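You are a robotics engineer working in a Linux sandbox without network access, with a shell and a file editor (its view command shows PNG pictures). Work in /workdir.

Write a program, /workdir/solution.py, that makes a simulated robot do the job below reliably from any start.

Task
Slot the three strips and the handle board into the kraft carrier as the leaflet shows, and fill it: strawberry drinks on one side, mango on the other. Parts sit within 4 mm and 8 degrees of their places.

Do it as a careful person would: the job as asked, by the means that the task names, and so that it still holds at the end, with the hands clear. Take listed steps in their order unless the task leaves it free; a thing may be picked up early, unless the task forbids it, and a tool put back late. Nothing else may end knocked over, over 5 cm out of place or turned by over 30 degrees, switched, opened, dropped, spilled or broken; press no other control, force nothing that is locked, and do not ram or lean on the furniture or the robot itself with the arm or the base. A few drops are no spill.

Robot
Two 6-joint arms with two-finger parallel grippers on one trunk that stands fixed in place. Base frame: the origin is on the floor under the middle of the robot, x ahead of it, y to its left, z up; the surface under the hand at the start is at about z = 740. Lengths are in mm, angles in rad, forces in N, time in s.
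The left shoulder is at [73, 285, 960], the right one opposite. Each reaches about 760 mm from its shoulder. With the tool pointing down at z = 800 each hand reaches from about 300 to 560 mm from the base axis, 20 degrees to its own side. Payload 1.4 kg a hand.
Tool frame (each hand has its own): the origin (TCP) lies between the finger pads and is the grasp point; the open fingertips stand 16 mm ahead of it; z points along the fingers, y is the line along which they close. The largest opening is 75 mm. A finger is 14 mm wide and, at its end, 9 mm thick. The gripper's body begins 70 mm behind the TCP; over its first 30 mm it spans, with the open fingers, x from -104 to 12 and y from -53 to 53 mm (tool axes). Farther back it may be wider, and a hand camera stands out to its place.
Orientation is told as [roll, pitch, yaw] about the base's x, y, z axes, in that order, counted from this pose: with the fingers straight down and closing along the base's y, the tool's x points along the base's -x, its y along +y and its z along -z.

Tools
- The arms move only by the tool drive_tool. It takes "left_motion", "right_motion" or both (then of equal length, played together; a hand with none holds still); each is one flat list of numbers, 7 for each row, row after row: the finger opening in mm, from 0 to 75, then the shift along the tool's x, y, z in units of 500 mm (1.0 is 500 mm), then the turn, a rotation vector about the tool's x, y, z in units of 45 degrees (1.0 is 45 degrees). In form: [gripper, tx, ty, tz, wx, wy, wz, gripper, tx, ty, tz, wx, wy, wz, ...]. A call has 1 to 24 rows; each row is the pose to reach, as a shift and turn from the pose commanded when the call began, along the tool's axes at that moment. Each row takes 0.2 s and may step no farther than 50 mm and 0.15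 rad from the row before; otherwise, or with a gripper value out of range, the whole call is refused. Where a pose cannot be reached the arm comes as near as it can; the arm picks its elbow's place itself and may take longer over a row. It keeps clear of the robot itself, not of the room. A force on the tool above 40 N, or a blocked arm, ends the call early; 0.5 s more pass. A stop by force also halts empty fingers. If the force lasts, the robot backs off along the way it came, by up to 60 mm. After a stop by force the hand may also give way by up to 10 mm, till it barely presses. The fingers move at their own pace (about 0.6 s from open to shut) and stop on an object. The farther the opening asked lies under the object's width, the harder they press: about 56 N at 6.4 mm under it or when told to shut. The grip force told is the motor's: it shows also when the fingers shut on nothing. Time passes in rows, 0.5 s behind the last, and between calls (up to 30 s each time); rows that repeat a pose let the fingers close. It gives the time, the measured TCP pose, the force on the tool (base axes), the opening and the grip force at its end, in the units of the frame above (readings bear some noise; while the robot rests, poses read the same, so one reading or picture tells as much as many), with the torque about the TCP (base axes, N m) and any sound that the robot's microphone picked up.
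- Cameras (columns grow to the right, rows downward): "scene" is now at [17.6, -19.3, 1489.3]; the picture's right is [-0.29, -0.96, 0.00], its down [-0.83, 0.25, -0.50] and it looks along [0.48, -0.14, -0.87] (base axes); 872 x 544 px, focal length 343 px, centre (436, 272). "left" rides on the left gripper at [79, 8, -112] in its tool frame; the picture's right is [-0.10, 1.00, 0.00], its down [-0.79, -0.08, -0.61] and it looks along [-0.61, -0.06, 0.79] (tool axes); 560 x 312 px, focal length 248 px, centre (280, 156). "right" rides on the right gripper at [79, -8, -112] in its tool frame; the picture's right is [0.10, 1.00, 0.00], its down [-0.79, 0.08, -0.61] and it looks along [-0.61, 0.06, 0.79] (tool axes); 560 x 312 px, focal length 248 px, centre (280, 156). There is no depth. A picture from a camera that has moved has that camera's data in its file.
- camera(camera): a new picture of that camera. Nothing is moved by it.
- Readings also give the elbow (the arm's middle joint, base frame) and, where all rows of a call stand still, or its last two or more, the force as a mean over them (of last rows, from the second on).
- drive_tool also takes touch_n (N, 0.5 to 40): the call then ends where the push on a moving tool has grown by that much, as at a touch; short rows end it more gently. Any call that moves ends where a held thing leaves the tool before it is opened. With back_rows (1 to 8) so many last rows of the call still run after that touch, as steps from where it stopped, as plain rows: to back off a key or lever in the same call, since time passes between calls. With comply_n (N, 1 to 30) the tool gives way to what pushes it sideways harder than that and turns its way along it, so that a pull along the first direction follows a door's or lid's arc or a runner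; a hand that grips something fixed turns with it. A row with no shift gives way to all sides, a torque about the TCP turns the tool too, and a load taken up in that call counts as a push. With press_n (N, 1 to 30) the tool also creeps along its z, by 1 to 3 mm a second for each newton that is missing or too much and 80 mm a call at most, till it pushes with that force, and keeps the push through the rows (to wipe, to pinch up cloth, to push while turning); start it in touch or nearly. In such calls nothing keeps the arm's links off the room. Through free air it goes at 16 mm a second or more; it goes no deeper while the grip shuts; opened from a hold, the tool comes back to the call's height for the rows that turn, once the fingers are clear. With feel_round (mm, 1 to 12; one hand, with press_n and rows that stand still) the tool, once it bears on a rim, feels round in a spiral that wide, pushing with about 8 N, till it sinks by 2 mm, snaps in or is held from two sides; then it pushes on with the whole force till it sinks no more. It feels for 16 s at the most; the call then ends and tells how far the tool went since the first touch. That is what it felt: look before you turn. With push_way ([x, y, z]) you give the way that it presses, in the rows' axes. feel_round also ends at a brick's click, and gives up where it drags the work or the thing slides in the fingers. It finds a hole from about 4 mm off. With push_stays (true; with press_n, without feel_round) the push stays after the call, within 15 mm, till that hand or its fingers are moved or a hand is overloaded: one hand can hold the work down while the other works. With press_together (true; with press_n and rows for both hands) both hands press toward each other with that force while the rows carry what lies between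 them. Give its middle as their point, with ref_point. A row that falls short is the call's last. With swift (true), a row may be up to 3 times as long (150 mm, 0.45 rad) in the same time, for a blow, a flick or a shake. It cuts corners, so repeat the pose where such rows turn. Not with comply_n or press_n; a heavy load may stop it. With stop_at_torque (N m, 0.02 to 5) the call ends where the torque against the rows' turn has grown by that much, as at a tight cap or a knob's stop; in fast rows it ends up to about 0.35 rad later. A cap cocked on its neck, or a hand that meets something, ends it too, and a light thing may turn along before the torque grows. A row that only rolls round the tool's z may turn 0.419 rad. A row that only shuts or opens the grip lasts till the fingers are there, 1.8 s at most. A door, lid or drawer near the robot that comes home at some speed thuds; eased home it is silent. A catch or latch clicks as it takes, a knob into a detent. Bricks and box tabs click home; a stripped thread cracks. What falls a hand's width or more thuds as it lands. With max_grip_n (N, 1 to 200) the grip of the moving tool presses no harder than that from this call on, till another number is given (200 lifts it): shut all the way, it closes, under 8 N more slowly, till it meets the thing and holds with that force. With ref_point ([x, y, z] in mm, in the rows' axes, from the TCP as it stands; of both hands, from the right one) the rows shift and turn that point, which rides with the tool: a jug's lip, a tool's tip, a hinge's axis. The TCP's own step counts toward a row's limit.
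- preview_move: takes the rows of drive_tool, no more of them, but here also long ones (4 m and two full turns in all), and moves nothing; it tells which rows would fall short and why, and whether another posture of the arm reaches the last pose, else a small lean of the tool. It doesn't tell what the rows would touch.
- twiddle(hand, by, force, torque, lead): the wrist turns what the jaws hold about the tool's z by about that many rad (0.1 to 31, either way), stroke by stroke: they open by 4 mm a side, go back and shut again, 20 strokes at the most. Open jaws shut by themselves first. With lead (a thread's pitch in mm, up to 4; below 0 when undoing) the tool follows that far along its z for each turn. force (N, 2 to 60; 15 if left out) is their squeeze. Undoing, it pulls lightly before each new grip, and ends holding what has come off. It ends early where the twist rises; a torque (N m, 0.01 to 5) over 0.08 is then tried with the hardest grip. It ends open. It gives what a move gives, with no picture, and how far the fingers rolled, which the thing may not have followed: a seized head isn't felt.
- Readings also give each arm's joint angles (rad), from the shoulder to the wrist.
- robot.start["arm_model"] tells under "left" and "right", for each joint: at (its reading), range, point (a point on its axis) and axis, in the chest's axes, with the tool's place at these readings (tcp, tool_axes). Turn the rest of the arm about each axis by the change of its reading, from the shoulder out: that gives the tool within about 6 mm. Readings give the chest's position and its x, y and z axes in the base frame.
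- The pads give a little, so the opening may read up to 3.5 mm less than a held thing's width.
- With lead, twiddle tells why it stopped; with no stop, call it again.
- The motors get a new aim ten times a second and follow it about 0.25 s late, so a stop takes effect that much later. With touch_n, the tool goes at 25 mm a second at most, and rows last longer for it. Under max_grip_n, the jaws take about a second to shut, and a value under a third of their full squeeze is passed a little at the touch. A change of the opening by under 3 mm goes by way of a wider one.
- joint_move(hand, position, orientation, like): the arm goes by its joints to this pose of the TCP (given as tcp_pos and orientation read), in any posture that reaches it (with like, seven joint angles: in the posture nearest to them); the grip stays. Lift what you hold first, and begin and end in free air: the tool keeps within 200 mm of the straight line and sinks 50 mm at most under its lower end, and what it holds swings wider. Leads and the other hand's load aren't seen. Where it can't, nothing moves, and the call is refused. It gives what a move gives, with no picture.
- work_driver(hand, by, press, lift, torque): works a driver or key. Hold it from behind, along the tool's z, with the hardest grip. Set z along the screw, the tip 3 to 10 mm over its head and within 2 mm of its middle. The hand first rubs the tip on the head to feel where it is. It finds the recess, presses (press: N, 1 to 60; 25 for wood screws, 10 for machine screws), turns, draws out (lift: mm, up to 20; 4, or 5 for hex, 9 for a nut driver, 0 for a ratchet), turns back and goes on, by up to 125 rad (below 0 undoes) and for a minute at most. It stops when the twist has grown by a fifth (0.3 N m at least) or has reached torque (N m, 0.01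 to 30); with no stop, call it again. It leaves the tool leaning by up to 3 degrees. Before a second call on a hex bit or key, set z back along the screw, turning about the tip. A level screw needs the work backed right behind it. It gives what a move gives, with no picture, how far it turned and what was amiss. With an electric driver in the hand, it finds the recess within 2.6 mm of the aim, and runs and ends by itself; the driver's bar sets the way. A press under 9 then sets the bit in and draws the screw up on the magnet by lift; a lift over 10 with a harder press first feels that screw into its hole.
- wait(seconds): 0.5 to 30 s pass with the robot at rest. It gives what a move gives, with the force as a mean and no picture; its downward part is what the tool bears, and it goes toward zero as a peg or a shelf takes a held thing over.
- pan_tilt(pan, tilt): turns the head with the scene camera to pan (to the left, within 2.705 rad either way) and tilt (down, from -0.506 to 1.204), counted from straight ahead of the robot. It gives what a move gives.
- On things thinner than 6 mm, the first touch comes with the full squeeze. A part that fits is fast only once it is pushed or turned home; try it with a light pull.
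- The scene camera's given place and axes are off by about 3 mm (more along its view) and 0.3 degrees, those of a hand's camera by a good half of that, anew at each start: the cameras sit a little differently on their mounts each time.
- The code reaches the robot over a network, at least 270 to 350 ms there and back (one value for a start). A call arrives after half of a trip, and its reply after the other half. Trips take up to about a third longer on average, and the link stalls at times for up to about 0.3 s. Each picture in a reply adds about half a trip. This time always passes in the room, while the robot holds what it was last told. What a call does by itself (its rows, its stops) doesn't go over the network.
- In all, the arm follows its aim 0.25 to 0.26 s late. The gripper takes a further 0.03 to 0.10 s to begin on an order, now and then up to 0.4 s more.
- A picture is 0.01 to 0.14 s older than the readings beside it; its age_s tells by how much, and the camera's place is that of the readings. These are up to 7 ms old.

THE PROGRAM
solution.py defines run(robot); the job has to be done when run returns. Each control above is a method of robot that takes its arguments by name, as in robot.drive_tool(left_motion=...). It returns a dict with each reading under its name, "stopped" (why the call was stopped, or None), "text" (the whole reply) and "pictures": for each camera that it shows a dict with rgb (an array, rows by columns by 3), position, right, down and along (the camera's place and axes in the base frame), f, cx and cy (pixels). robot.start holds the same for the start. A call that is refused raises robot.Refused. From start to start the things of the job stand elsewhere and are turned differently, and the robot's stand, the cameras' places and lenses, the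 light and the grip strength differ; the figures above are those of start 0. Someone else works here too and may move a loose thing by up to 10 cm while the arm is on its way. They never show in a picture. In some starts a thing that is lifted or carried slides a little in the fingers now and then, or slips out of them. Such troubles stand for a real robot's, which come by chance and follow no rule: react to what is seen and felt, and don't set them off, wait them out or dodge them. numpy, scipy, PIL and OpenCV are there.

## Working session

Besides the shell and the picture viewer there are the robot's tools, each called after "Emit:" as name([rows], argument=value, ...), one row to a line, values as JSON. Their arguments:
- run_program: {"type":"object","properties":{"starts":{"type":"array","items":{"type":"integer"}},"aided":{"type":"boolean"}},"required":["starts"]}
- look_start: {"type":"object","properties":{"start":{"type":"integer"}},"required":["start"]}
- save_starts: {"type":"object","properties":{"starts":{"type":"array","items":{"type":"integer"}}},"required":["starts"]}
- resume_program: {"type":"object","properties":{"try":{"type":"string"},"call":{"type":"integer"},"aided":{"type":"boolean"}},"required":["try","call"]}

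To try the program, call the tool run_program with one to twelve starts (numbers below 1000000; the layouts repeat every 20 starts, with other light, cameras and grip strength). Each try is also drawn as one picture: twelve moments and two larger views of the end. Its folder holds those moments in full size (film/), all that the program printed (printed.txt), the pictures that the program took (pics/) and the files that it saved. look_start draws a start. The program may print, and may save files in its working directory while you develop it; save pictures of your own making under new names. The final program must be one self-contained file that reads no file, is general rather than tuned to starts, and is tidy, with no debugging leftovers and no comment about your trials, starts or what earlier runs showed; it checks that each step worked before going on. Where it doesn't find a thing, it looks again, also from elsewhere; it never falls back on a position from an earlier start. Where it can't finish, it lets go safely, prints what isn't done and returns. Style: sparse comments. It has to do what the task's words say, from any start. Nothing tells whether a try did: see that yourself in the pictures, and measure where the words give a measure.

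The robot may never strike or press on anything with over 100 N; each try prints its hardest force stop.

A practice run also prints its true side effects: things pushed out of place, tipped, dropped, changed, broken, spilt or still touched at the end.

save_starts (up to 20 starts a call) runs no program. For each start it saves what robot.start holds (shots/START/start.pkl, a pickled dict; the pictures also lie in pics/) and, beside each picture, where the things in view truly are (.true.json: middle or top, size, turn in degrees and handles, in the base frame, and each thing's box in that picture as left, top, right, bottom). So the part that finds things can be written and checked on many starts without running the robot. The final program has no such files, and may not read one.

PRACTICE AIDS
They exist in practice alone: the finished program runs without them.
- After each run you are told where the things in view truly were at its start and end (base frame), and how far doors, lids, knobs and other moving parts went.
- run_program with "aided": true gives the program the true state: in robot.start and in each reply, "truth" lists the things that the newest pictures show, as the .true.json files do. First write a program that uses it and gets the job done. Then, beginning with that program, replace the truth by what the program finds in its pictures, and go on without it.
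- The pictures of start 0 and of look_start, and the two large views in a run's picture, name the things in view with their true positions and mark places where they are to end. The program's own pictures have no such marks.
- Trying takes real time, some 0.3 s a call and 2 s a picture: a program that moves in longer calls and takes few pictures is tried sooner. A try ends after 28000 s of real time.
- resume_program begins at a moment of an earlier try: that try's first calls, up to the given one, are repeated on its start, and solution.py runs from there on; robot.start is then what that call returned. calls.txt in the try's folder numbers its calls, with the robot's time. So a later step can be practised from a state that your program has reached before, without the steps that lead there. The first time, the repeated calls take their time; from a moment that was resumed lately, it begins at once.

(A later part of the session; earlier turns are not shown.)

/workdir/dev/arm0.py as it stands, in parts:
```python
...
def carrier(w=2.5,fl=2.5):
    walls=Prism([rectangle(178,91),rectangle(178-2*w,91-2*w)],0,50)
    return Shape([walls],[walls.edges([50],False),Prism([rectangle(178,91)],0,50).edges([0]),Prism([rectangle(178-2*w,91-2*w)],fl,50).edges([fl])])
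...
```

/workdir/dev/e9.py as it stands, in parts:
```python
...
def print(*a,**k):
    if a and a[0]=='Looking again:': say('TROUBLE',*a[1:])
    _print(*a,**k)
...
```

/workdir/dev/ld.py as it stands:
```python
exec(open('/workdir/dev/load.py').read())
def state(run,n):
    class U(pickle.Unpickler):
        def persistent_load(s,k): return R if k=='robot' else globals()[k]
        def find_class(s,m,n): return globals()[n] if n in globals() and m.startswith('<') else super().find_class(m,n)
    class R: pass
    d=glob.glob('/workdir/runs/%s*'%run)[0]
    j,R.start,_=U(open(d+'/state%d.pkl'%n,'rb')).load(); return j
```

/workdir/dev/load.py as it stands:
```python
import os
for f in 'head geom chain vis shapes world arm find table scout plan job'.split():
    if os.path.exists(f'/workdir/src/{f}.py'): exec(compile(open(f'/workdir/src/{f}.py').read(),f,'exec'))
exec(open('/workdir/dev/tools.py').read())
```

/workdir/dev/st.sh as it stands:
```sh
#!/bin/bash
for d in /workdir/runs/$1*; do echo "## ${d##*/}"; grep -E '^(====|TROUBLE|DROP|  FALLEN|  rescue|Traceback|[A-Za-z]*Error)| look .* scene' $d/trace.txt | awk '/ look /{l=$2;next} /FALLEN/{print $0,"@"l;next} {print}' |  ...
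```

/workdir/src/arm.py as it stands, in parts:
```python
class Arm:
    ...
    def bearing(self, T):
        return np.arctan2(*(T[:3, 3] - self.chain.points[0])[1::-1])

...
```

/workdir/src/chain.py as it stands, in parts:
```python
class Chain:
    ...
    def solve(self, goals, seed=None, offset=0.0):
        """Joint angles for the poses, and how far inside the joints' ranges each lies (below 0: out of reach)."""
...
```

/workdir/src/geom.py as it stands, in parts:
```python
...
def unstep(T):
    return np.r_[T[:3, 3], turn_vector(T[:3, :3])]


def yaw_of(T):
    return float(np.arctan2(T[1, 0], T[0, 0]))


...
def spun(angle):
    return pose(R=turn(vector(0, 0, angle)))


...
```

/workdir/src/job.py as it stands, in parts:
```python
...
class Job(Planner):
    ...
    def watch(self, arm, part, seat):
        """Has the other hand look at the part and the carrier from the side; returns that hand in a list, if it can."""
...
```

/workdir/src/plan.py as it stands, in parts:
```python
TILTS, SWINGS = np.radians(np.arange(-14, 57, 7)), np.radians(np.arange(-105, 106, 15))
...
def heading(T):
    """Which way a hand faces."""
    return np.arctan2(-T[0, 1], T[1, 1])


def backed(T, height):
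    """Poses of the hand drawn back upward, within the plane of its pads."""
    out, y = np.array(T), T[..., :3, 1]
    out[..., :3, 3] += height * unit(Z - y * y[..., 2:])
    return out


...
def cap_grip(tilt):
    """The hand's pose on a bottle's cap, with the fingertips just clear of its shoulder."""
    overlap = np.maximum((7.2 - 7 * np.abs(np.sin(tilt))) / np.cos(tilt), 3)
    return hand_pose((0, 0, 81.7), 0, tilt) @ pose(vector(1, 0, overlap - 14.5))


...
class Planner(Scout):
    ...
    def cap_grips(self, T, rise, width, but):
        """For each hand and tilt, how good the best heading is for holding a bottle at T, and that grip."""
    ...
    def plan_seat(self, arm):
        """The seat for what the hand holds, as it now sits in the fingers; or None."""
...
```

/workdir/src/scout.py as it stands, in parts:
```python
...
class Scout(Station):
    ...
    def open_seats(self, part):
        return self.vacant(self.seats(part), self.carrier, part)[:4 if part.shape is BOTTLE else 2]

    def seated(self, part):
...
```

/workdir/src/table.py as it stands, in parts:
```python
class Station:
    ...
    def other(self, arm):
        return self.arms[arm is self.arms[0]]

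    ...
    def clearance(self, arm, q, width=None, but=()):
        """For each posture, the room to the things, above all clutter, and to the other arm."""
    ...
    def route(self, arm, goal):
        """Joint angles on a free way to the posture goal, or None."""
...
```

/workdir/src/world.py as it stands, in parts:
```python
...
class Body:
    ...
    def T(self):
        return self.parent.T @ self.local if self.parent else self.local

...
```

```bash
cd /workdir; ./dev/st.sh 044
```

```text
## 044_start61
PICK strip0 l; INSERT strip0 l; PICK strip1 l; INSERT strip1 l; TROUBLE fake
STANDBY strip1 left
INSERT strip1 l; PICK strip2 l; INSERT strip2 l; PICK board l; INSERT board l; TROUBLE the right arm finds no free way to [ 442. -133. 918.]
STANDBY board left
INSERT board l; TROUBLE fake
STANDBY board left
INSERT board l; TROUBLE fake
STANDBY board left
 FALLEN BOTTLE strawberry 1 [387.8 -87.3 829.6] axis [ 0.1 -0.1 -1. ] 0.62/62 truth off 61 cpu 1 @47
 FALLEN BOTTLE strawberry 2 [388.4 -22.8 782.2] axis [-0. 0. 1.] 0.80/67 truth off 5 cpu 3 @47
ASIDE board left
TROUBLE there is no spot to put a part down on
STANDBY board left
 FALLEN BOTTLE strawberry 1 [ 464.4 -106.9 782.6] axis [ 0.2 -0.2 1. ] 0.54/30 truth off 41 cpu 2 @50
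ASIDE board left
TROUBLE there is no spot to put a part down on
STANDBY board left
ASIDE board left
TROUBLE there is no spot to put a part down on
STANDBY board left
ASIDE board left
TROUBLE there is no spot to put a part down on

## 044_start68
PICK strip0 l; INSERT strip0 l; PICK strip1 l; INSERT strip1 l; TROUBLE fake
STANDBY strip1 left
INSERT strip1 l; PICK strip2 l; INSERT strip2 l; PICK board l; INSERT board l; TROUBLE fake
STANDBY board left
INSERT board l; TROUBLE fake
STANDBY board left
INSERT board l; PICK s0 r; INSERT s0 r; PICK s3 l; INSERT s3 l; PICK s2 l; INSERT s2 l; PICK s1 l; INSERT s1 l; TROUBLE fake
STANDBY s1 left
INSERT s1 l; PICK m0 r; INSERT m0 r; PICK m1 r; INSERT m1 r; DROP (('travel'), 0.488974386897043) 4 10
TROUBLE a part slipped out of the fingers
 FALLEN BOTTLE mango 1 [510.3 -69.5 758.7] axis [-0.6 -0.8 0. ] 0.77/22 truth off 11 cpu 2 @109
 FALLEN BOTTLE mango 2 [508.8 -68.6 758.7] axis [-0.5 -0.8 -0. ] 0.87/83 truth off 10 cpu 3 @109
PICK m3 r; INSERT m3 r; DROP (('travel'), 0.3826203950480337) 9 25
TROUBLE a part slipped out of the fingers
 FALLEN BOTTLE mango 1 [ 443.6 -214.4 759. ] axis [ 0.4 -0.9 0. ] 0.92/30 truth off 11 cpu 2 @114
 FALLEN BOTTLE mango 2 [ 445.1 -214.4 759.7] axis [ 0.4 -0.9 -0. ] 0.95/77 truth off 12 cpu 3 @114
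PICK m2 r; INSERT m2 r; TROUBLE fake
STANDBY m2 right
INSERT m2 r; TROUBLE fake
STANDBY m2 right
INSERT m2 r;  rescue -93.0 left [-0.7 6.4 90. ]
 rescue -1.7 right [-2.8 1.6 39.8]
PICK m3 r; ASIDE m3 right
 rescue -93.1 left [-1.2 9.6 88. ]
 rescue 13.4 right [-9.2 4.1 87.4]
PICK m3 r; ASIDE m3 right
PICK m3 r; INSERT m3 r;  rescue -17.4 right [ 1.7 7.8 19.3]
PICK m1 r; ASIDE m1 right
 rescue 14.7 right [ 1.8 9.8 87.5]
PICK m1 r; ASIDE m1 right
PICK m1 r; ASIDE m1 right
PICK m1 r; ASIDE m1 right
PICK m1 r; ASIDE m1 right
PICK m1 r; ASIDE m1 right
PICK m1 r; ASIDE m1 right
PICK m1 r; ASIDE m1 right
PICK m1 r; ASIDE m1 right
PICK m1 r; ASIDE m1 right
PICK m1 r; ASIDE m1 right
PICK m1 r; ASIDE m1 right
TROUBLE a part slipped out of the fingers
PICK m1 r; ASIDE m1 right
PICK m1 r; ASIDE m1 right
PICK m1 r; ASIDE m1 right
```

View /workdir/runs/044_start68/film.png

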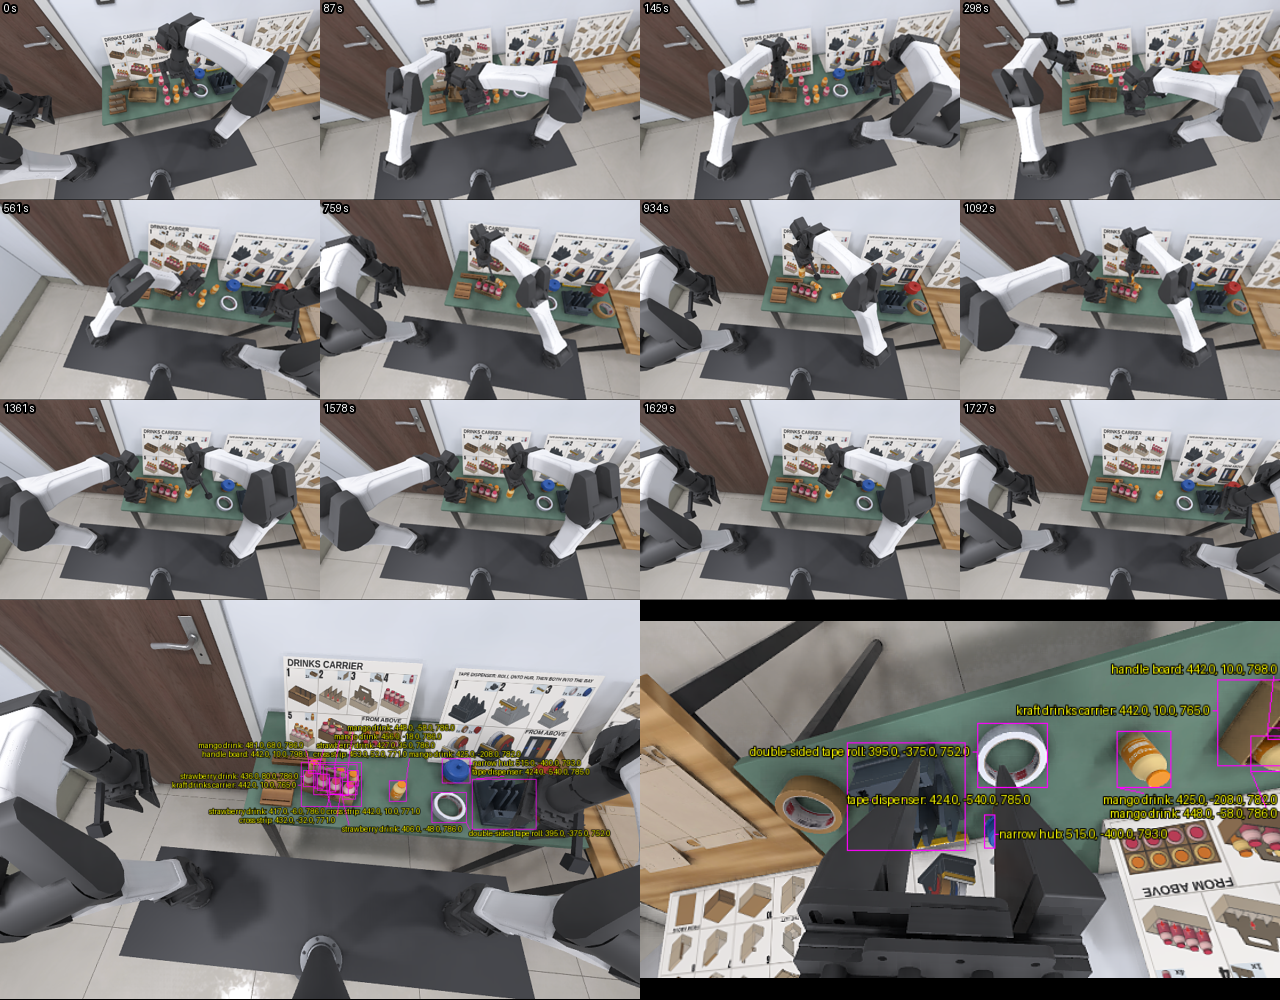

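```bash
cd /workdir && grep -nE "^====|CHECKPOINT|TROUBLE" runs/044_start68/trace.txt | sed -n '/PICK m0/,$p' | cut -c1-130 | head -70
```

```text
930:==== PICK m0 right span 24.8 at [-3.1 -0.1 90. ] z [ 0.2  0.  -1. ] y [-0.  1. -0.]
949:CHECKPOINT 345 cpu 156
950:==== INSERT m0 right
1015:CHECKPOINT 364 cpu 165
1016:==== PICK m1 right span 24.8 at [-5.1 -2.4 90.1] z [ 0.4  0.2 -0.9] y [-0.4  0.9 -0. ]
1032:CHECKPOINT 373 cpu 168
1033:==== INSERT m1 right
1036:TROUBLE a part slipped out of the fingers
1037:CHECKPOINT 375 cpu 168
1059:CHECKPOINT 382 cpu 179
1060:==== PICK m3 right span 24.8 at [-5.4 -1.3 90.1] z [ 0.5  0.1 -0.9] y [-0.2  1.  -0. ]
1085:CHECKPOINT 390 cpu 184
1086:==== INSERT m3 right
1088:TROUBLE a part slipped out of the fingers
1089:CHECKPOINT 392 cpu 184
1129:CHECKPOINT 409 cpu 201
1130:==== PICK m2 right span 24.8 at [-5.3 -1.8 90.1] z [ 0.4  0.1 -0.9] y [-0.3  0.9 -0. ]
1155:CHECKPOINT 417 cpu 205
1156:==== INSERT m2 right
1168:TROUBLE fake
1169:CHECKPOINT 421 cpu 207
1172:==== STANDBY m2 right
1180:CHECKPOINT 426 cpu 210
1181:==== INSERT m2 right
1205:TROUBLE fake
1206:CHECKPOINT 433 cpu 219
1212:==== STANDBY m2 right
1218:CHECKPOINT 441 cpu 222
1219:==== INSERT m2 right
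1285:CHECKPOINT 460 cpu 235
1288:==== PICK m3 right span 38.4 at [-2.8  1.6 39.8] z [-0.  -0.1 -1. ] y [ 0.9  0.4 -0.1]
1301:CHECKPOINT 468 cpu 240
1302:==== ASIDE m3 right
1314:CHECKPOINT 476 cpu 252
1317:==== PICK m3 right span 24.8 at [-9.2  4.1 87.4] z [-0.2  0.5 -0.8] y [0.9 0.5 0.1]
1334:CHECKPOINT 486 cpu 256
1335:==== ASIDE m3 right
1352:CHECKPOINT 495 cpu 278
1353:==== PICK m3 right span 24.8 at [-2.9  1.  90. ] z [ 0.2  0.1 -1. ] y [-0.3  1.   0. ]
1379:CHECKPOINT 504 cpu 281
1380:==== INSERT m3 right
1429:CHECKPOINT 520 cpu 291
1431:==== PICK m1 right span 38.4 at [ 1.7  7.8 19.3] z [-0.   0.5 -0.9] y [-0.8  0.5  0.3]
1463:CHECKPOINT 535 cpu 298
1464:==== ASIDE m1 right
1475:CHECKPOINT 544 cpu 312
1477:==== PICK m1 right span 24.8 at [ 1.8  9.8 87.5] z [ 0.4 -0.4 -0.8] y [-0.6 -0.8  0. ]
1497:CHECKPOINT 555 cpu 317
1498:==== ASIDE m1 right
1514:CHECKPOINT 564 cpu 335
1515:==== PICK m1 right span 24.8 at [ 2.3  2.1 90. ] z [ 0.2  0.1 -1. ] y [-0.4  0.9  0. ]
1538:CHECKPOINT 572 cpu 338
1539:==== ASIDE m1 right
1550:CHECKPOINT 580 cpu 348
1551:==== PICK m1 right span 24.8 at [ 2.9 -1.  90. ] z [ 0.2  0.1 -1. ] y [-0.4  0.9  0. ]
1574:CHECKPOINT 588 cpu 352
1575:==== ASIDE m1 right
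1586:CHECKPOINT 596 cpu 363
1587:==== PICK m1 right span 24.8 at [ 0.4 -3.1 90. ] z [ 0.2  0.1 -1. ] y [-0.4  0.9  0. ]
1610:CHECKPOINT 604 cpu 366
1611:==== ASIDE m1 right
1622:CHECKPOINT 612 cpu 375
1623:==== PICK m1 right span 24.8 at [ 3.   0.9 90. ] z [ 0.2  0.1 -1. ] y [-0.4  0.9  0. ]
1648:CHECKPOINT 622 cpu 378
1649:==== ASIDE m1 right
1666:CHECKPOINT 630 cpu 390
1667:==== PICK m1 right span 24.8 at [ 1.2  2.9 90. ] z [ 0.2  0.1 -1. ] y [-0.5  0.9  0. ]
1690:CHECKPOINT 638 cpu 393
1691:==== ASIDE m1 right
1702:CHECKPOINT 646 cpu 403
```

```bash
cd /workdir && grep -n "finds no free way" -B22 -A30 runs/044_start61/trace.txt | cut -c1-150
```

```text
317-     stand ok 0.69/159 [0.29 -0.22 -0.19 | -0.0 -0.0 -0.0]
318-     strip0 none 0.52/47 
319-     strip1 none 0.52/41 
320-     strip2 none 0.60/28 
321-     carrier none 0.62/239 
322-     s3 ok 0.72/39 [0.95 0.07 0.09 | -0.0 0.0 0.1]
323-  slide left [438.2 126.9 849.8] err [ 0.6 -0.1  0.3] 0.3° F [-0.1, -0.4, 1.0] w 21.9
324-  jaws left 0 -> 1.4
325-  slide left [438.2 125.9 923.9] err [-0.9 -0.   0.1] 0.2° F [-0.7, 0.5, -0.9] w 1.4
326- look 37 left call 116
327-     board ok 0.67/67 0.69/67 [0.21 0.02 0.04 | -0.1 -0.1 0.0]
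328-CHECKPOINT 116 cpu 59
329-==== INSERT board left
330- travel left [289.3  17.3 961. ] yaw -91 tilt 10 miss 1.4
331- look 38 left call 118
332-     locate ok 0.68/548 [-0.09 -0.35 0.52 | 0.1 -0.1 -0.1]
333-     strip0 none 0.00/0 
334-     strip1 FAIL 0.48/35 
335-     strip2 FAIL 0.44/39 
336-     carrier ok 0.61/166 0.61/166 [-0.06 0.34 0.07 | 0.0 -0.0 0.2]
337-     board ok 0.75/66 0.76/67 [-0.12 0.00 0.00 | 0.0 0.1 0.0]
338-  slide left [289.1  17.2 913. ] err [-0.5 -0.9  0.3] 0.1° F [1.3, 0.4, -0.1] w 1.4
339:TROUBLE the right arm finds no free way to [ 442. -133.  918.]
340-CHECKPOINT 119 cpu 79
341-  jaws left 0.0 -> 1.4
342-  jaws right 75.0 -> 75.3
343- travel right [ 235. -410.  985.] yaw -23 tilt 6 miss 2.2
344-==== STANDBY board left
345- travel left [316.2  94.5 978.4] yaw -76 tilt 10 miss 1.4
346- look 39 scene call 125
347-     carrier ok 0.65/150 [0.17 -0.47 -0.05 | 0.0 -0.0 0.2]
348-     rack ok 0.69/36 [0.05 3.80 -0.10 | -0.0 0.0 0.2]
349-     s0 ok 0.78/70 [-0.00 0.02 0.09 | -0.0 -0.0 -0.0]
350-     s1 ok 0.82/52 [-0.04 -0.01 0.03 | -0.0 -0.0 -0.0]
351-     s2 ok 0.80/50 [-0.00 0.01 0.02 | -0.0 -0.0 -0.0]
352-     s3 ok 0.80/47 [-0.07 0.02 -0.04 | -0.0 -0.0 -0.0]
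353-     m0 ok 0.83/71 [-0.01 -0.02 0.07 | -0.0 -0.0 0.0]
354-     m1 ok 0.79/65 [-0.01 0.01 0.07 | -0.0 -0.0 -0.0]
355-     m2 ok 0.76/56 [0.02 0.04 0.04 | -0.0 -0.0 0.0]
356-     m3 ok 0.73/48 [-0.01 0.09 0.03 | -0.0 -0.0 0.0]
357-CHECKPOINT 125 cpu 82
358-==== INSERT board left
359- travel left [288.8  17.  960.9] yaw -91 tilt 10 miss 1.7
360- look 40 left call 127
361-     locate ok 0.68/542 [0.00 -0.04 0.22 | 0.0 -0.0 -0.0]
362-     strip0 none 0.00/0 
363-     strip1 none 0.54/35 
364-     strip2 FAIL 0.44/38 
365-     carrier ok 0.62/167 0.62/167 [-0.43 0.37 -0.46 | 0.0 0.1 -0.0]
366-     board ok 0.78/66 0.78/68 [-0.06 0.01 0.03 | 0.0 0.0 0.0]
367-  slide left [288.8  17.  912.9] err [ 0.1 -1.5  0.1] 0.2° F [1.1, -1.0, -0.5] w 1.4
368- travel right [ 174.1 -187.7  969. ] yaw 2 tilt 37 miss 0.5
369- look 41 right call 131
```

```bash
cd /workdir && cat > dev/t1.py <<'E'
exec(open('/workdir/dev/ld.py').read())
np.set_printoptions(suppress=True,precision=1,linewidth=200)
for n in (345,364,382,409,460,495,520,564,580):
    try: j=state('044_start68',n)
    except Exception as e: print(n,e); continue
    ms=j.bottles['mango']; b=[m for m in ms if not j.seated(m)][0]
    print('==',n,'cell',None if j.cell is None else j.cell[:2,3],'carrier',j.carrier.T[:3,3],np.degrees(yaw_of(j.carrier.T)).round(1),[ (m.local[:2,3].round(1).tolist()) for m in ms if j.seated(m)], 'board',np.degrees(unstep(j.board.local)[3:]).round(1),j.board.local[:3,3])
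    for cell in j.open_seats(b):
        v=j.cap_grips(j.carrier.T@cell,70,34,[m for m in ms if not j.seated(m)])[0]
        print(cell[:2,3],v)
E
python dev/t1.py
```

```text
== 345 cell [65.2 22. ] carrier [450.8   4.8 739.7] -103.9 [] board [-0.5  0.  -0. ] [-0.   0.1  4.5]
[-65.2  22. ] [   3.2    2.7    1.3  -99.3    8.6    8.4    8.     7.1    6.     4.4    4.5 -100.   -99.7  -99.5  -99.3  -99.   -99.2    8.4    7.1    5.8    5.6    4.4]
[-21.5  22. ] [-100.   -99.7  -99.5  -99.3    4.8  -99.2  -99.5  -99.7 -100.  -100.2 -100.5 -100.   -99.7  -99.5  -99.3  -99.   -99.2  -99.5  -99.7 -100.  -100.2 -100.5]
[21.5 22. ] [-100.   -99.7  -99.5  -99.3  -99.   -99.2  -99.5  -99.7 -100.  -100.2 -100.5 -100.   -99.7  -99.5  -99.3    5.8  -99.2  -99.5  -99.7 -100.  -100.2 -100.5]
[65.2 22. ] [-100.   -99.7  -99.5  -99.3  -99.     7.2    7.7    6.9    5.9    4.7 -100.5    5.9    6.4    7.     8.2    8.3    8.1    6.7    6.3    7.     7.1    6.8]
== 364 cell [65.2 22. ] carrier [450.4   5.6 739.7] -104.6 [[65.2, 22.3]] board [-0.5  0.  -0. ] [-0.   0.1  4.5]
[-65.2  22. ] [-100.     2.5    1.1  -99.3    8.6    8.4    7.9    7.1    6.1    4.3    4.4 -100.   -99.7  -99.5  -99.3  -99.   -99.2    8.3    7.2    5.7    5.4    4.6]
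[-21.5  22. ] [-100.   -99.7  -99.5  -99.3    5.   -99.2  -99.5  -99.7 -100.  -100.2 -100.5 -100.   -99.7  -99.5  -99.3  -99.   -99.2  -99.5  -99.7 -100.  -100.2 -100.5]
[21.5 22. ] [-100.   -99.7  -99.5  -99.3  -99.   -99.2  -99.5  -99.7 -100.  -100.2 -100.5 -100.   -99.7  -99.5  -99.3    5.7  -99.2  -99.5  -99.7 -100.  -100.2 -100.5]
== 382 cell [-65.2  22. ] carrier [451.1   5.9 739.7] -104.6 [[65.3, 22.2]] board [-0.5  0.  -0. ] [-0.   0.1  4.5]
[-65.2  22. ] [-99.7   2.    0.8 -99.    8.9   8.2   8.1   6.8   6.1   4.5   4.8 -99.5 -99.4 -99.3 -98.7 -98.8 -98.8   8.1   7.9   5.7   5.2   4.6]
[-21.5  22. ] [ -99.8  -99.5  -99.2  -99.1    4.6  -99.2  -99.3  -99.4  -99.4  -99.9 -100.   -99.8  -99.5  -99.3  -98.9  -99.   -99.2  -99.1  -98.9  -99.9 -100.  -100.1]
[21.5 22. ] [ -99.8  -99.6  -99.5  -99.   -98.9  -99.   -99.2  -99.5  -99.8  -99.8 -100.4 -100.   -99.4  -99.3  -98.8    5.9  -99.1  -99.2  -99.5  -99.7  -99.5  -99.9]
== 409 cell [-65.2  22. ] carrier [452.5   3.8 739.7] -104.6 [[65.3, 22.2]] board [-0.4  0.  -0. ] [-0.1  0.2  4.5]
[-65.2  22. ] [-99.6   2.5  -0.7 -98.7   9.2   8.8   8.7   7.4   5.9   4.8   3.9 -99.4 -99.1 -98.3 -98.7 -98.7 -98.2   8.1   7.6   5.7   5.3   5.3]
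[-21.5  22. ] [ -99.5  -99.2  -98.7  -98.7    4.6  -98.6  -98.6  -98.9  -99.3  -99.5 -100.3  -99.4  -98.8  -98.7  -98.6  -98.6  -98.9  -99.1  -98.6  -99.  -100.2  -99.8]
[21.5 22. ] [-99.4 -98.8 -99.2 -98.5 -98.4 -97.8 -98.9 -98.9 -99.1 -99.8 -99.4 -99.6 -98.8 -98.7 -98.8   5.3 -98.2 -98.9 -99.1 -99.1 -99.2 -99.7]
== 460 cell [-65.2  22. ] carrier [451.9   5.7 739.7] -104.7 [[65.3, 22.1], [-65.6, 22.4]] board [-0.3  0.  -0. ] [-0.   0.4  4.5]
[-21.5  22. ] [-100.   -99.7  -99.5  -99.3    4.9  -99.2  -99.5  -99.7 -100.  -100.2 -100.5 -100.   -99.7  -99.5  -99.3  -99.   -99.2  -99.5  -99.7 -100.  -100.2 -100.5]
[21.5 22. ] [-100.   -99.7  -99.5  -99.3  -99.   -99.2  -99.5  -99.7 -100.  -100.2 -100.5 -100.   -99.7  -99.5  -99.3    5.5  -99.2  -99.5  -99.7 -100.  -100.2 -100.5]
== 495 cell [-65.2  22. ] carrier [452.9   4.6 739.8] -104.8 [[65.2, 22.0], [-65.6, 22.4]] board [-0.2  0.  -0. ] [-0.   0.4  4.5]
[-21.5  22. ] [-100.   -99.7  -99.5  -99.3    4.6  -99.2  -99.5  -99.7 -100.  -100.2 -100.5 -100.   -99.7  -99.5  -99.3  -99.   -99.2  -99.5  -99.7 -100.  -100.2 -100.5]
[21.5 22. ] [-100.   -99.7  -99.5  -99.3  -99.   -99.2  -99.5  -99.7 -100.  -100.2 -100.5 -100.   -99.7  -99.5  -99.3    5.5  -99.2  -99.5  -99.7 -100.  -100.2 -100.5]
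== 520 cell [21.5 22. ] carrier [451.4   3.6 739.8] -104.7 [[65.1, 22.0], [-65.6, 22.4], [21.5, 22.0]] board [-0.1  0.  -0. ] [-0.   0.2  4.5]
[-21.5  22. ] [-100.   -99.7  -99.5  -99.3    5.   -99.2  -99.5  -99.7 -100.  -100.2 -100.5 -100.   -99.7  -99.5  -99.3  -99.   -99.2  -99.5  -99.7 -100.  -100.2 -100.5]
== 564 cell [21.5 22. ] carrier [451.6   3.1 739.8] -104.9 [[65.1, 22.0], [-65.6, 22.4], [21.5, 22.0]] board [ 0.  0. -0.] [0.  0.2 4.5]
[-21.5  22. ] [-100.   -99.7  -99.5  -99.3    4.9  -99.2  -99.5  -99.7 -100.  -100.2 -100.5 -100.   -99.7  -99.5  -99.3  -99.   -99.2  -99.5  -99.7 -100.  -100.2 -100.5]
== 580 cell [-21.5  22. ] carrier [451.7   3.1 739.8] -104.9 [[65.2, 22.0], [-65.6, 22.4], [21.5, 22.0]] board [-0.  0. -0.] [0.  0.1 4.5]
[-21.5  22. ] [-100.   -99.7  -99.5  -99.3    4.9  -99.2  -99.5  -99.7 -100.  -100.2 -100.5 -100.   -99.7  -99.5  -99.3  -99.   -99.2  -99.5  -99.7 -100.  -100.2 -100.5]
```

```bash
cd /workdir && cat > dev/t2.py <<'E'
exec(open('/workdir/dev/ld.py').read())
np.set_printoptions(suppress=True,precision=0,linewidth=220)
j=state('044_start68',564); b=[m for m in j.bottles['mango'] if not j.seated(m)][0]
cell=j.open_seats(b)[0]; T=j.carrier.T@cell; print(T[:3,3])
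for arm in j.arms:
    print(arm.hand,'bearing',np.degrees(arm.bearing(T)),'offset',j.belief.x[arm.offset]*1e3)
    print('swing',np.degrees(SWINGS+arm.bearing(T)))
    for t in np.radians(np.arange(-7,57,7)):
        P=T@spun(arm.bearing(T)-yaw_of(T)+SWINGS)@cap_grip(t)
        q,r0=arm.solve(P); r1=arm.solve(backed(P,70))[1]; c=j.clearance(arm,q,34,[b])[:,0]
        print('%3.0f'%np.degrees(t),' '.join('%3.0f/%3.0f/%3.0f|'%(100*a,100*b_,c_) if a>-.5 else '     -      |' for a,b_,c_ in zip(r0,r1,c)))
E
python dev/t2.py
```

```text
[478.  18. 744.]
left bearing -33.97969083670333 offset [ 27.  -1.  -7. -49.  41.  28.]
swing [-139. -124. -109.  -94.  -79.  -64.  -49.  -34.  -19.   -4.   11.   26.   41.   56.   71.]
 -7  28/  4/  0|  16/-100/  0|      -      |      -      |      -      |      -      |      -      |      -      |      -      |      -      |      -      |      -      |      -      |  16/-100/  0|  28/  4/  0|
  0  25/ -5/  0|  18/-100/  0|   7/-100/  0|      -      |      -      |      -      |      -      |      -      |      -      |      -      |      -      |      -      |   7/-100/  0|  18/-100/  0|  25/ -5/  0|
  7  18/-100/  0|  18/-100/  0|  16/-100/  0|  13/-100/  0|  11/-100/  0|   8/-100/  0|   7/-100/  0|   6/-100/  1|   7/-100/  7|   8/-100/  4|  11/-100/  0|  13/-100/  0|  16/-100/  0|  18/-100/  0|  17/-100/  0|
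 14   7/-100/  0|  17/-100/  0|  21/-100/  0|  24/  3/  0|  26/ 10/  0|  28/ 13/  0|  29/ 15/  0|  29/ 15/  0|  29/ 15/  4|  28/ 13/  1|  26/ 10/  0|  24/  3/  0|  21/-100/  0|  17/-100/  0|   7/-100/  0|
 21  -9/-100/  0|  15/-100/  0|  26/  2/  0|  32/ 19/  0|  37/ 26/  0|  41/ 30/  0|  43/ 33/  0|  43/ 34/  0|  43/ 33/  0|  41/ 30/  0|  37/ 26/  0|  32/ 19/  0|  25/  2/  0|  14/-100/  0|  -9/-100/  0|
 28      -      |  10/-100/  0|  29/ 10/  0|  39/ 28/  0|  46/ 37/  0|  51/ 42/  0|  54/ 45/  0|  55/ 47/  0|  54/ 45/  0|  51/ 42/  0|  46/ 36/  0|  39/ 28/  0|  29/  9/  0|  10/-100/  0|      -      |
 35      -      |   3/-100/  0|  31/ 15/  0|  44/ 35/  0|  53/ 45/  0|  60/ 52/  0|  63/ 56/  0|  64/ 57/  0|  63/ 56/  0|  60/ 52/  0|  53/ 45/  0|  44/ 35/  0|  31/ 15/  0|   3/-100/  0|      -      |
 42      -      |  -8/-100/  0|  33/ 19/  0|  49/ 41/  0|  60/ 53/  0|  67/ 61/  0|  71/ 65/  0|  73/ 67/  0|  71/ 65/  0|  67/ 61/  0|  60/ 53/  0|  49/ 41/  0|  33/ 18/  0|  -8/-100/  0|      -      |
 49      -      |      -      |  34/ 21/  0|  53/ 46/  0|  66/ 60/  0|  74/ 69/  0|  79/ 73/  0|  80/ 75/  0|  79/ 73/  0|  74/ 69/  0|  66/ 60/  0|  53/ 46/  0|  34/ 21/  0|      -      |      -      |
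 56      -      |      -      |  34/ 22/  0|  57/ 51/  0|  71/ 66/  0|  80/ 75/  0|  85/ 81/  0|  87/ 82/  0|  85/ 81/  0|  80/ 75/  0|  71/ 66/  0|  57/ 51/  0|  34/ 21/  0|      -      |      -      |
right bearing 37.23734615930902 offset [ -7.   1.  -2. -19.  23. -40.]
swing [-68. -53. -38. -23.  -8.   7.  22.  37.  52.  67.  82.  97. 112. 127. 142.]
 -7  15/-100/  0|      -      |      -      |      -      |      -      |      -      |      -      |      -      |      -      |      -      |      -      |      -      |      -      |      -      |  15/-100/  0|
  0   9/-100/  0|      -      |      -      |      -      |      -      |      -      |      -      |      -      |      -      |      -      |      -      |      -      |      -      |      -      |   9/-100/  0|
  7      -      |      -      |      -      |      -      |      -      |      -      |      -      |      -      |      -      |      -      |      -      |      -      |      -      |      -      |  -4/-100/  0|
 14      -      |      -      |   0/-100/  0|   8/-100/  2|  12/-100/  2|  15/-100/  0|  16/-100/  0|  17/-100/  0|  16/-100/  0|  15/-100/  0|  12/-100/  0|   8/-100/  0|   0/-100/  0|      -      |      -      |
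 21      -      |      -      |  10/-100/  0|  21/-100/  0|  27/ 12/  0|  31/ 19/  0|  34/ 22/  0|  35/ 23/  0|  34/ 22/  0|  32/ 19/  0|  27/ 12/  0|  21/-100/  0|  10/-100/  0|      -      |      -      |
 28      -      |      -      |  16/-100/  0|  29/ 15/  0|  38/ 27/  0|  43/ 34/  0|  47/ 38/  0|  48/ 39/  0|  47/ 38/  0|  43/ 34/  0|  38/ 27/  0|  29/ 15/  0|  16/-100/  0|      -      |      -      |
 35      -      |      -      |  19/-100/  0|  36/ 25/  0|  46/ 38/  0|  53/ 45/  0|  57/ 49/  0|  58/ 51/  0|  57/ 49/  0|  53/ 45/  0|  46/ 37/  0|  36/ 25/  0|  19/-100/  0|      -      |      -      |
 42      -      |      -      |  22/  5/  0|  41/ 32/  0|  53/ 46/  0|  61/ 55/  0|  66/ 59/  0|  67/ 61/  0|  66/ 59/  0|  61/ 55/  0|  53/ 46/  0|  41/ 32/  0|  22/  4/  0|      -      |      -      |
 49      -      |      -      |  23/  9/  0|  46/ 39/  0|  60/ 54/  0|  68/ 63/  0|  73/ 68/  0|  75/ 70/  0|  73/ 68/  0|  68/ 63/  0|  60/ 54/  0|  46/ 39/  0|  23/  9/  0|      -      |      -      |
 56      -      |      -      |  24/ 12/  0|  50/ 44/  0|  65/ 60/  0|  75/ 70/  0|  80/ 76/  0|  82/ 77/  0|  80/ 76/  0|  75/ 70/  0|  65/ 60/  0|  50/ 44/  0|  24/ 12/  0|      -      |      -      |
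```

```bash
cd /workdir && ./dev/st.sh 041_start53; ./dev/st.sh 040_start49; grep -n "INSERT board" -A45 runs/041_start53/trace.txt | cut -c1-120 | head -100
```

```text
## 041_start53
PICK strip0 l; INSERT strip0 l; PICK strip1 l; INSERT strip1 l; PICK strip2 l; INSERT strip2 l; PICK board l; INSERT board l; TROUBLE a thing is not where it was
INSERT board l; PICK s2 r; INSERT s2 r; PICK s3 r; INSERT s3 r; PICK s1 r; INSERT s1 r; PICK s0 r; INSERT s0 r; PICK m3 r; INSERT m3 r; PICK m2 r; INSERT m2 r; PICK m0 r; INSERT m0 r; PICK m1 r; INSERT m1 r; 
## 040_start49
PICK strip0 l; INSERT strip0 l; PICK strip1 l; INSERT strip1 l; PICK strip2 l; INSERT strip2 l; PICK board l; INSERT board l; PICK s1 r; INSERT s1 r; PICK s0 l; INSERT s0 l; PICK s2 r; INSERT s2 r; PICK s3 r; INSERT s3 r; PICK m2 l; INSERT m2 l; PICK m3 r; INSERT m3 r; PICK m0 r; INSERT m0 r; PICK m1 r; INSERT m1 r; 
284:==== INSERT board left
285- travel left [320.7 -32.8 963.6] yaw -87 tilt 15 miss 2.8
286- look 33 left call 112
287-     locate ok 0.68/474 [0.30 -0.51 0.29 | 0.1 -0.0 0.0]
288-     strip0 none 0.00/0 
289-     strip1 FAIL 0.48/29 
290-     strip2 FAIL 0.39/29 
291-     carrier ok 0.61/142 0.63/142 [1.16 -1.11 0.08 | -0.1 -0.0 -0.0]
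292-     board ok 0.75/68 0.77/68 [-0.13 -0.06 0.11 | -0.1 0.0 -0.0]
293-  slide left [320.3 -33.2 915.4] err [-0.9  0.4 -0.5] 0.3° F [0.5, -0.9, 0.5] w 1.0
294- travel left [235. 410. 985.] yaw 23 tilt 6 miss 2.7
295- travel right [110.9 -76.9 940.8] yaw 66 tilt 26 miss 0.4
296- look 34 right call 117
297-     locate ok 0.67/347 [0.21 -0.14 -0.14 | 0.1 0.1 0.0]
298-     strip0 none 0.56/33 
299-     strip1 none 0.57/34 
300-     strip2 none 0.55/36 
301-     carrier ok 0.64/247 0.65/247 [-0.18 1.26 -0.08 | 0.0 0.2 -0.1]
302-     board ok 0.80/29 0.81/29 [-0.37 0.22 1.69 | 0.1 0.0 -0.1]
303-  slide left [321.3 -33.  909.1] err [-3.3  5.1  2.1] 1.3° F [0.2, -0.2, 2.3] w 1.0
304-  slide left [321.3 -33.  909.1] err [-3.   4.6  1.8] 1.3° F [-0.1, 0.8, 4.7] w 1.0
305-  slide left [321.3 -33.  909.1] err [-2.7  4.3  1.7] 1.1° F [-0.5, 0.9, 4.4] w 1.0
306-  slide left [321.3 -33.  909.1] err [-2.1  4.   1.6] 1.0° F [0.0, 1.9, 7.7] w 1.0
307- look 35 left call 123
308- look 36 right call 124
309-     strip0 none 0.00/0 
310-     strip1 none 0.53/40 
311-     strip2 FAIL 0.31/34 
312-     carrier ok 0.60/196 0.63/185 0.63/186 [7.95 -0.40 1.04 | 0.0 -0.1 -0.4]
313-     strip0 none 0.58/23 
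314-     strip1 none 0.54/25 
315-     strip2 none 0.59/26 
316-     carrier ok 0.63/163 0.65/163 [-2.15 1.69 -0.25 | 0.0 0.1 0.1]
317-     board ok 0.69/70 0.79/71 0.79/71 [-0.13 -0.24 -0.69 | -0.5 -1.9 0.1]
318-     board ok 0.71/150 0.72/149 0.70/149 [3.08 -0.74 -3.88 | -0.1 1.0 0.1]
319-   off [-9.60 -2.58 53.75 | -0.7 0.1 0.8]
320-  slide left [322.2 -37.4 914. ] err [ 10.  -13.1  -2.4] 3.7° F [-2.2, 3.6, -1.3] w 1.0
321-  slide left [322.2 -37.4 914. ] err [ 1.3 -2.6 -0.4] 0.8° F [1.7, -1.8, -0.2] w 1.0
322-  slide left [322.2 -37.4 914. ] err [-0.7 -0.8 -0.9] 0.2° F [2.1, -1.8, 0.1] w 1.0
323-  slide left [322.2 -37.4 914. ] err [-1.2  1.4  1.2] 0.5° F [1.8, -1.6, -0.2] w 1.0
324- look 37 left call 129
325- look 38 right call 130
326-     strip0 none 0.00/0 
327-     strip1 FAIL 0.21/44 
328-     strip2 FAIL 0.32/38 
329-     carrier FAIL 0.30/195 0.56/219 
--
349:==== INSERT board left
350- travel left [327.4 -53.6 968.1] yaw -90 tilt 14 miss 1.6
351- look 40 left call 140
352-     locate ok 0.69/469 [0.28 -0.29 -0.01 | 0.1 0.0 0.0]
353-     strip0 none 0.00/0 
354-     strip1 none 0.50/29 
355-     strip2 FAIL 0.42/29 
356-     carrier ok 0.61/144 0.63/144 [0.72 -0.70 0.15 | -0.0 0.0 -0.1]
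357-     board ok 0.75/71 0.76/73 [-0.09 0.12 -0.10 | 0.1 -0.0 -0.0]
358-  slide left [327.3 -54.  920.2] err [-0.3 -0.1  0.3] 0.3° F [1.8, -2.7, 0.8] w 1.0
359- travel right [117.4 -91.2 962.9] yaw 72 tilt 12 miss 2.9
360- look 41 right call 144
361-     locate ok 0.68/262 [0.21 -0.13 -0.03 | 0.1 0.1 0.1]
362-     strip0 none 0.55/28 
363-     strip1 none 0.52/25 
364-     strip2 none 0.53/23 
365-     carrier ok 0.65/181 0.65/181 [0.03 1.44 0.52 | 0.1 0.1 -0.0]
366-     board ok 0.76/155 0.77/157 [1.58 -1.52 -1.25 | -0.1 0.3 -0.2]
367-  slide left [328.  -53.4 914.6] err [-0.3 -0.6 -0.4] 0.4° F [1.5, -1.3, 0.7] w 1.0
368- look 42 left call 146
369- look 43 right call 147
370-     strip0 none 0.00/0 
371-     strip1 none 0.55/40 
372-     strip2 FAIL 0.46/34 
373-     carrier ok 0.60/183 0.60/184 [0.96 -0.04 0.70 | 0.1 -0.0 -0.1]
374-     strip0 none 0.51/23 
375-     strip1 none 0.52/20 
376-     strip2 none 0.53/21 
377-     carrier ok 0.64/173 0.64/173 [-0.11 0.20 -0.12 | -0.0 -0.0 0.1]
378-     board ok 0.75/71 0.77/72 [-0.04 0.05 0.00 | 0.1 -0.0 0.0]
379-     board ok 0.74/158 0.76/157 [0.24 -0.23 0.36 | -0.0 0.1 -0.0]
380-   off [-0.64 0.15 54.88 | 0.0 0.1 -0.1]
381-  slide left [328.  -53.5 896.5] err [-0.6  0.2 -2.9] 0.3° F [-0.9, 0.9, 0.8] w 1.0
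382-   off [-0.50 -1.15 37.06 | -0.3 0.2 -0.0]
383-  slide left [328.  -53.5 886.5] err [-0.4  1.5 -3.5] 0.6° F [-1.2, 1.2, -0.3] w 1.0
384-   off [-2.36 -1.01 26.53 | -0.3 0.4 0.0]
385-  slide left [328.  -53.5 876.5] err [-0.9  1.2 -3. ] 0.4° F [-0.5, 0.6, -0.3] w 1.0
386-   off [-1.85 -1.31 17.00 | -0.2 0.3 0.2]
387-  slide left [328.  -53.5 866.5] err [-1.7  1.1 -4.3] 0.6° F [-0.1, 0.6, -0.1] w 1.0
388-   off [-1.68 -2.69 5.73 | -0.5 0.3 -0.1]
389-  slide left [328.  -53.4 854.5] err [-0.6  1.2  2.6] 0.4° F [0.2, 0.1, 4.8] w 1.0
390-   off [-1.96 -0.75 0.60 | -0.1 0.4 0.0]
391- look 44 right call 153
392-     strip0 FAIL 0.37/16 
393-     strip1 none 0.52/14 
394-     strip2 none 0.57/18 
```

```bash
cd /workdir && cat > dev/t3.py <<'E'
exec(open('/workdir/dev/ld.py').read())
import time
np.set_printoptions(suppress=True,precision=2,linewidth=220)
j=state('044_start61',119); arm,other=j.arms; part=j.board; seat=j.plan_seat(arm)
print(other.T[:3,3],other.q, j.troubles)
j.troubles=0
def travel(a,T):
    q=a.solve(T)[0][0]; t=time.process_time(); w=j.route(a,q)
    print(T[:3,3].round(),'yaw %.0f'%np.degrees(heading(T)),q,j.clearance(a,q)[0],None if w is None else len(w),'%.1f s'%(time.process_time()-t)); raise Trouble
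j.travel=travel
for i in range(16):
    try: j.watch(arm,part,seat)
    except Trouble: pass
E
python dev/t3.py
```

```text
[ 192.23 -201.57  940.78] [ 0.93 -0.55  2.39  1.2   1.59 -1.52] 1
[ 467. -139.  946.] yaw 78 [ 0.3   0.57  1.23  1.16  1.15 -1.02] [30.   82.48 43.19] 5 6.4 s
[468. -51. 908.] yaw 94 [ 0.44  0.7   1.18  1.04  1.02 -1.14] [30.   46.67 26.91] None 10.2 s
[476. -89. 931.] yaw 86 [ 0.35  0.56  1.34  0.93  1.   -1.06] [30.   69.8  32.68] None 9.7 s
[464. -78. 886.] yaw 95 [ 0.31  0.63  1.47  0.83  0.77 -1.25] [30.   26.12 29.83] None 9.4 s
[468. -65. 907.] yaw 102 [ 0.4   0.84  0.94  1.33  0.98 -1.35] [30.   42.76 30.51] None 9.6 s
[ 458. -115.  941.] yaw 81 [ 0.39  0.56  1.25  1.12  1.22 -0.99] [30.   79.72 22.42] 6 7.3 s
[480. -61. 961.] yaw 114 [ 0.34  0.71  1.    1.3   0.8  -1.68] [30.   93.34 26.15] 5 6.1 s
[483. -94. 922.] yaw 85 [ 0.33  0.64  1.25  1.    0.99 -1.07] [30.   59.96 44.51] None 8.6 s
[ 467. -104.  896.] yaw 86 [ 0.38  0.78  1.07  1.24  1.16 -1.08] [30.   29.88 41.14] None 7.8 s
[ 460. -121.  908.] yaw 79 [ 0.32  0.43  1.62  0.73  1.1  -0.98] [30.   45.36 26.58] None 6.6 s
[ 215. -198.  927.] yaw 0 [ 0.38 -0.44  2.38  0.93  1.45  0.41] [30.   58.02 31.23] 3 0.2 s
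[ 481. -120.  920.] yaw 74 [ 0.39  0.8   0.94  1.3   1.33 -0.88] [30.   55.84 42.79] 4 4.2 s
[484. -57. 949.] yaw 106 [ 0.38  0.75  0.96  1.26  0.91 -1.43] [30.   85.08 32.36] None 8.1 s
[ 168. -187.  906.] yaw -6 [ 0.84 -0.54  2.5   0.98  1.8   0.92] [30.   43.81 26.6 ] 3 0.2 s
[ 190. -190.  912.] yaw -5 [ 0.86 -0.84  2.65  0.83  1.93  0.92] [30.   43.54 34.79] 3 2.4 s
[ 457. -144.  903.] yaw 68 [ 0.35  0.72  1.13  1.25  1.33 -0.81] [30.   36.51 51.66] None 7.7 s
```

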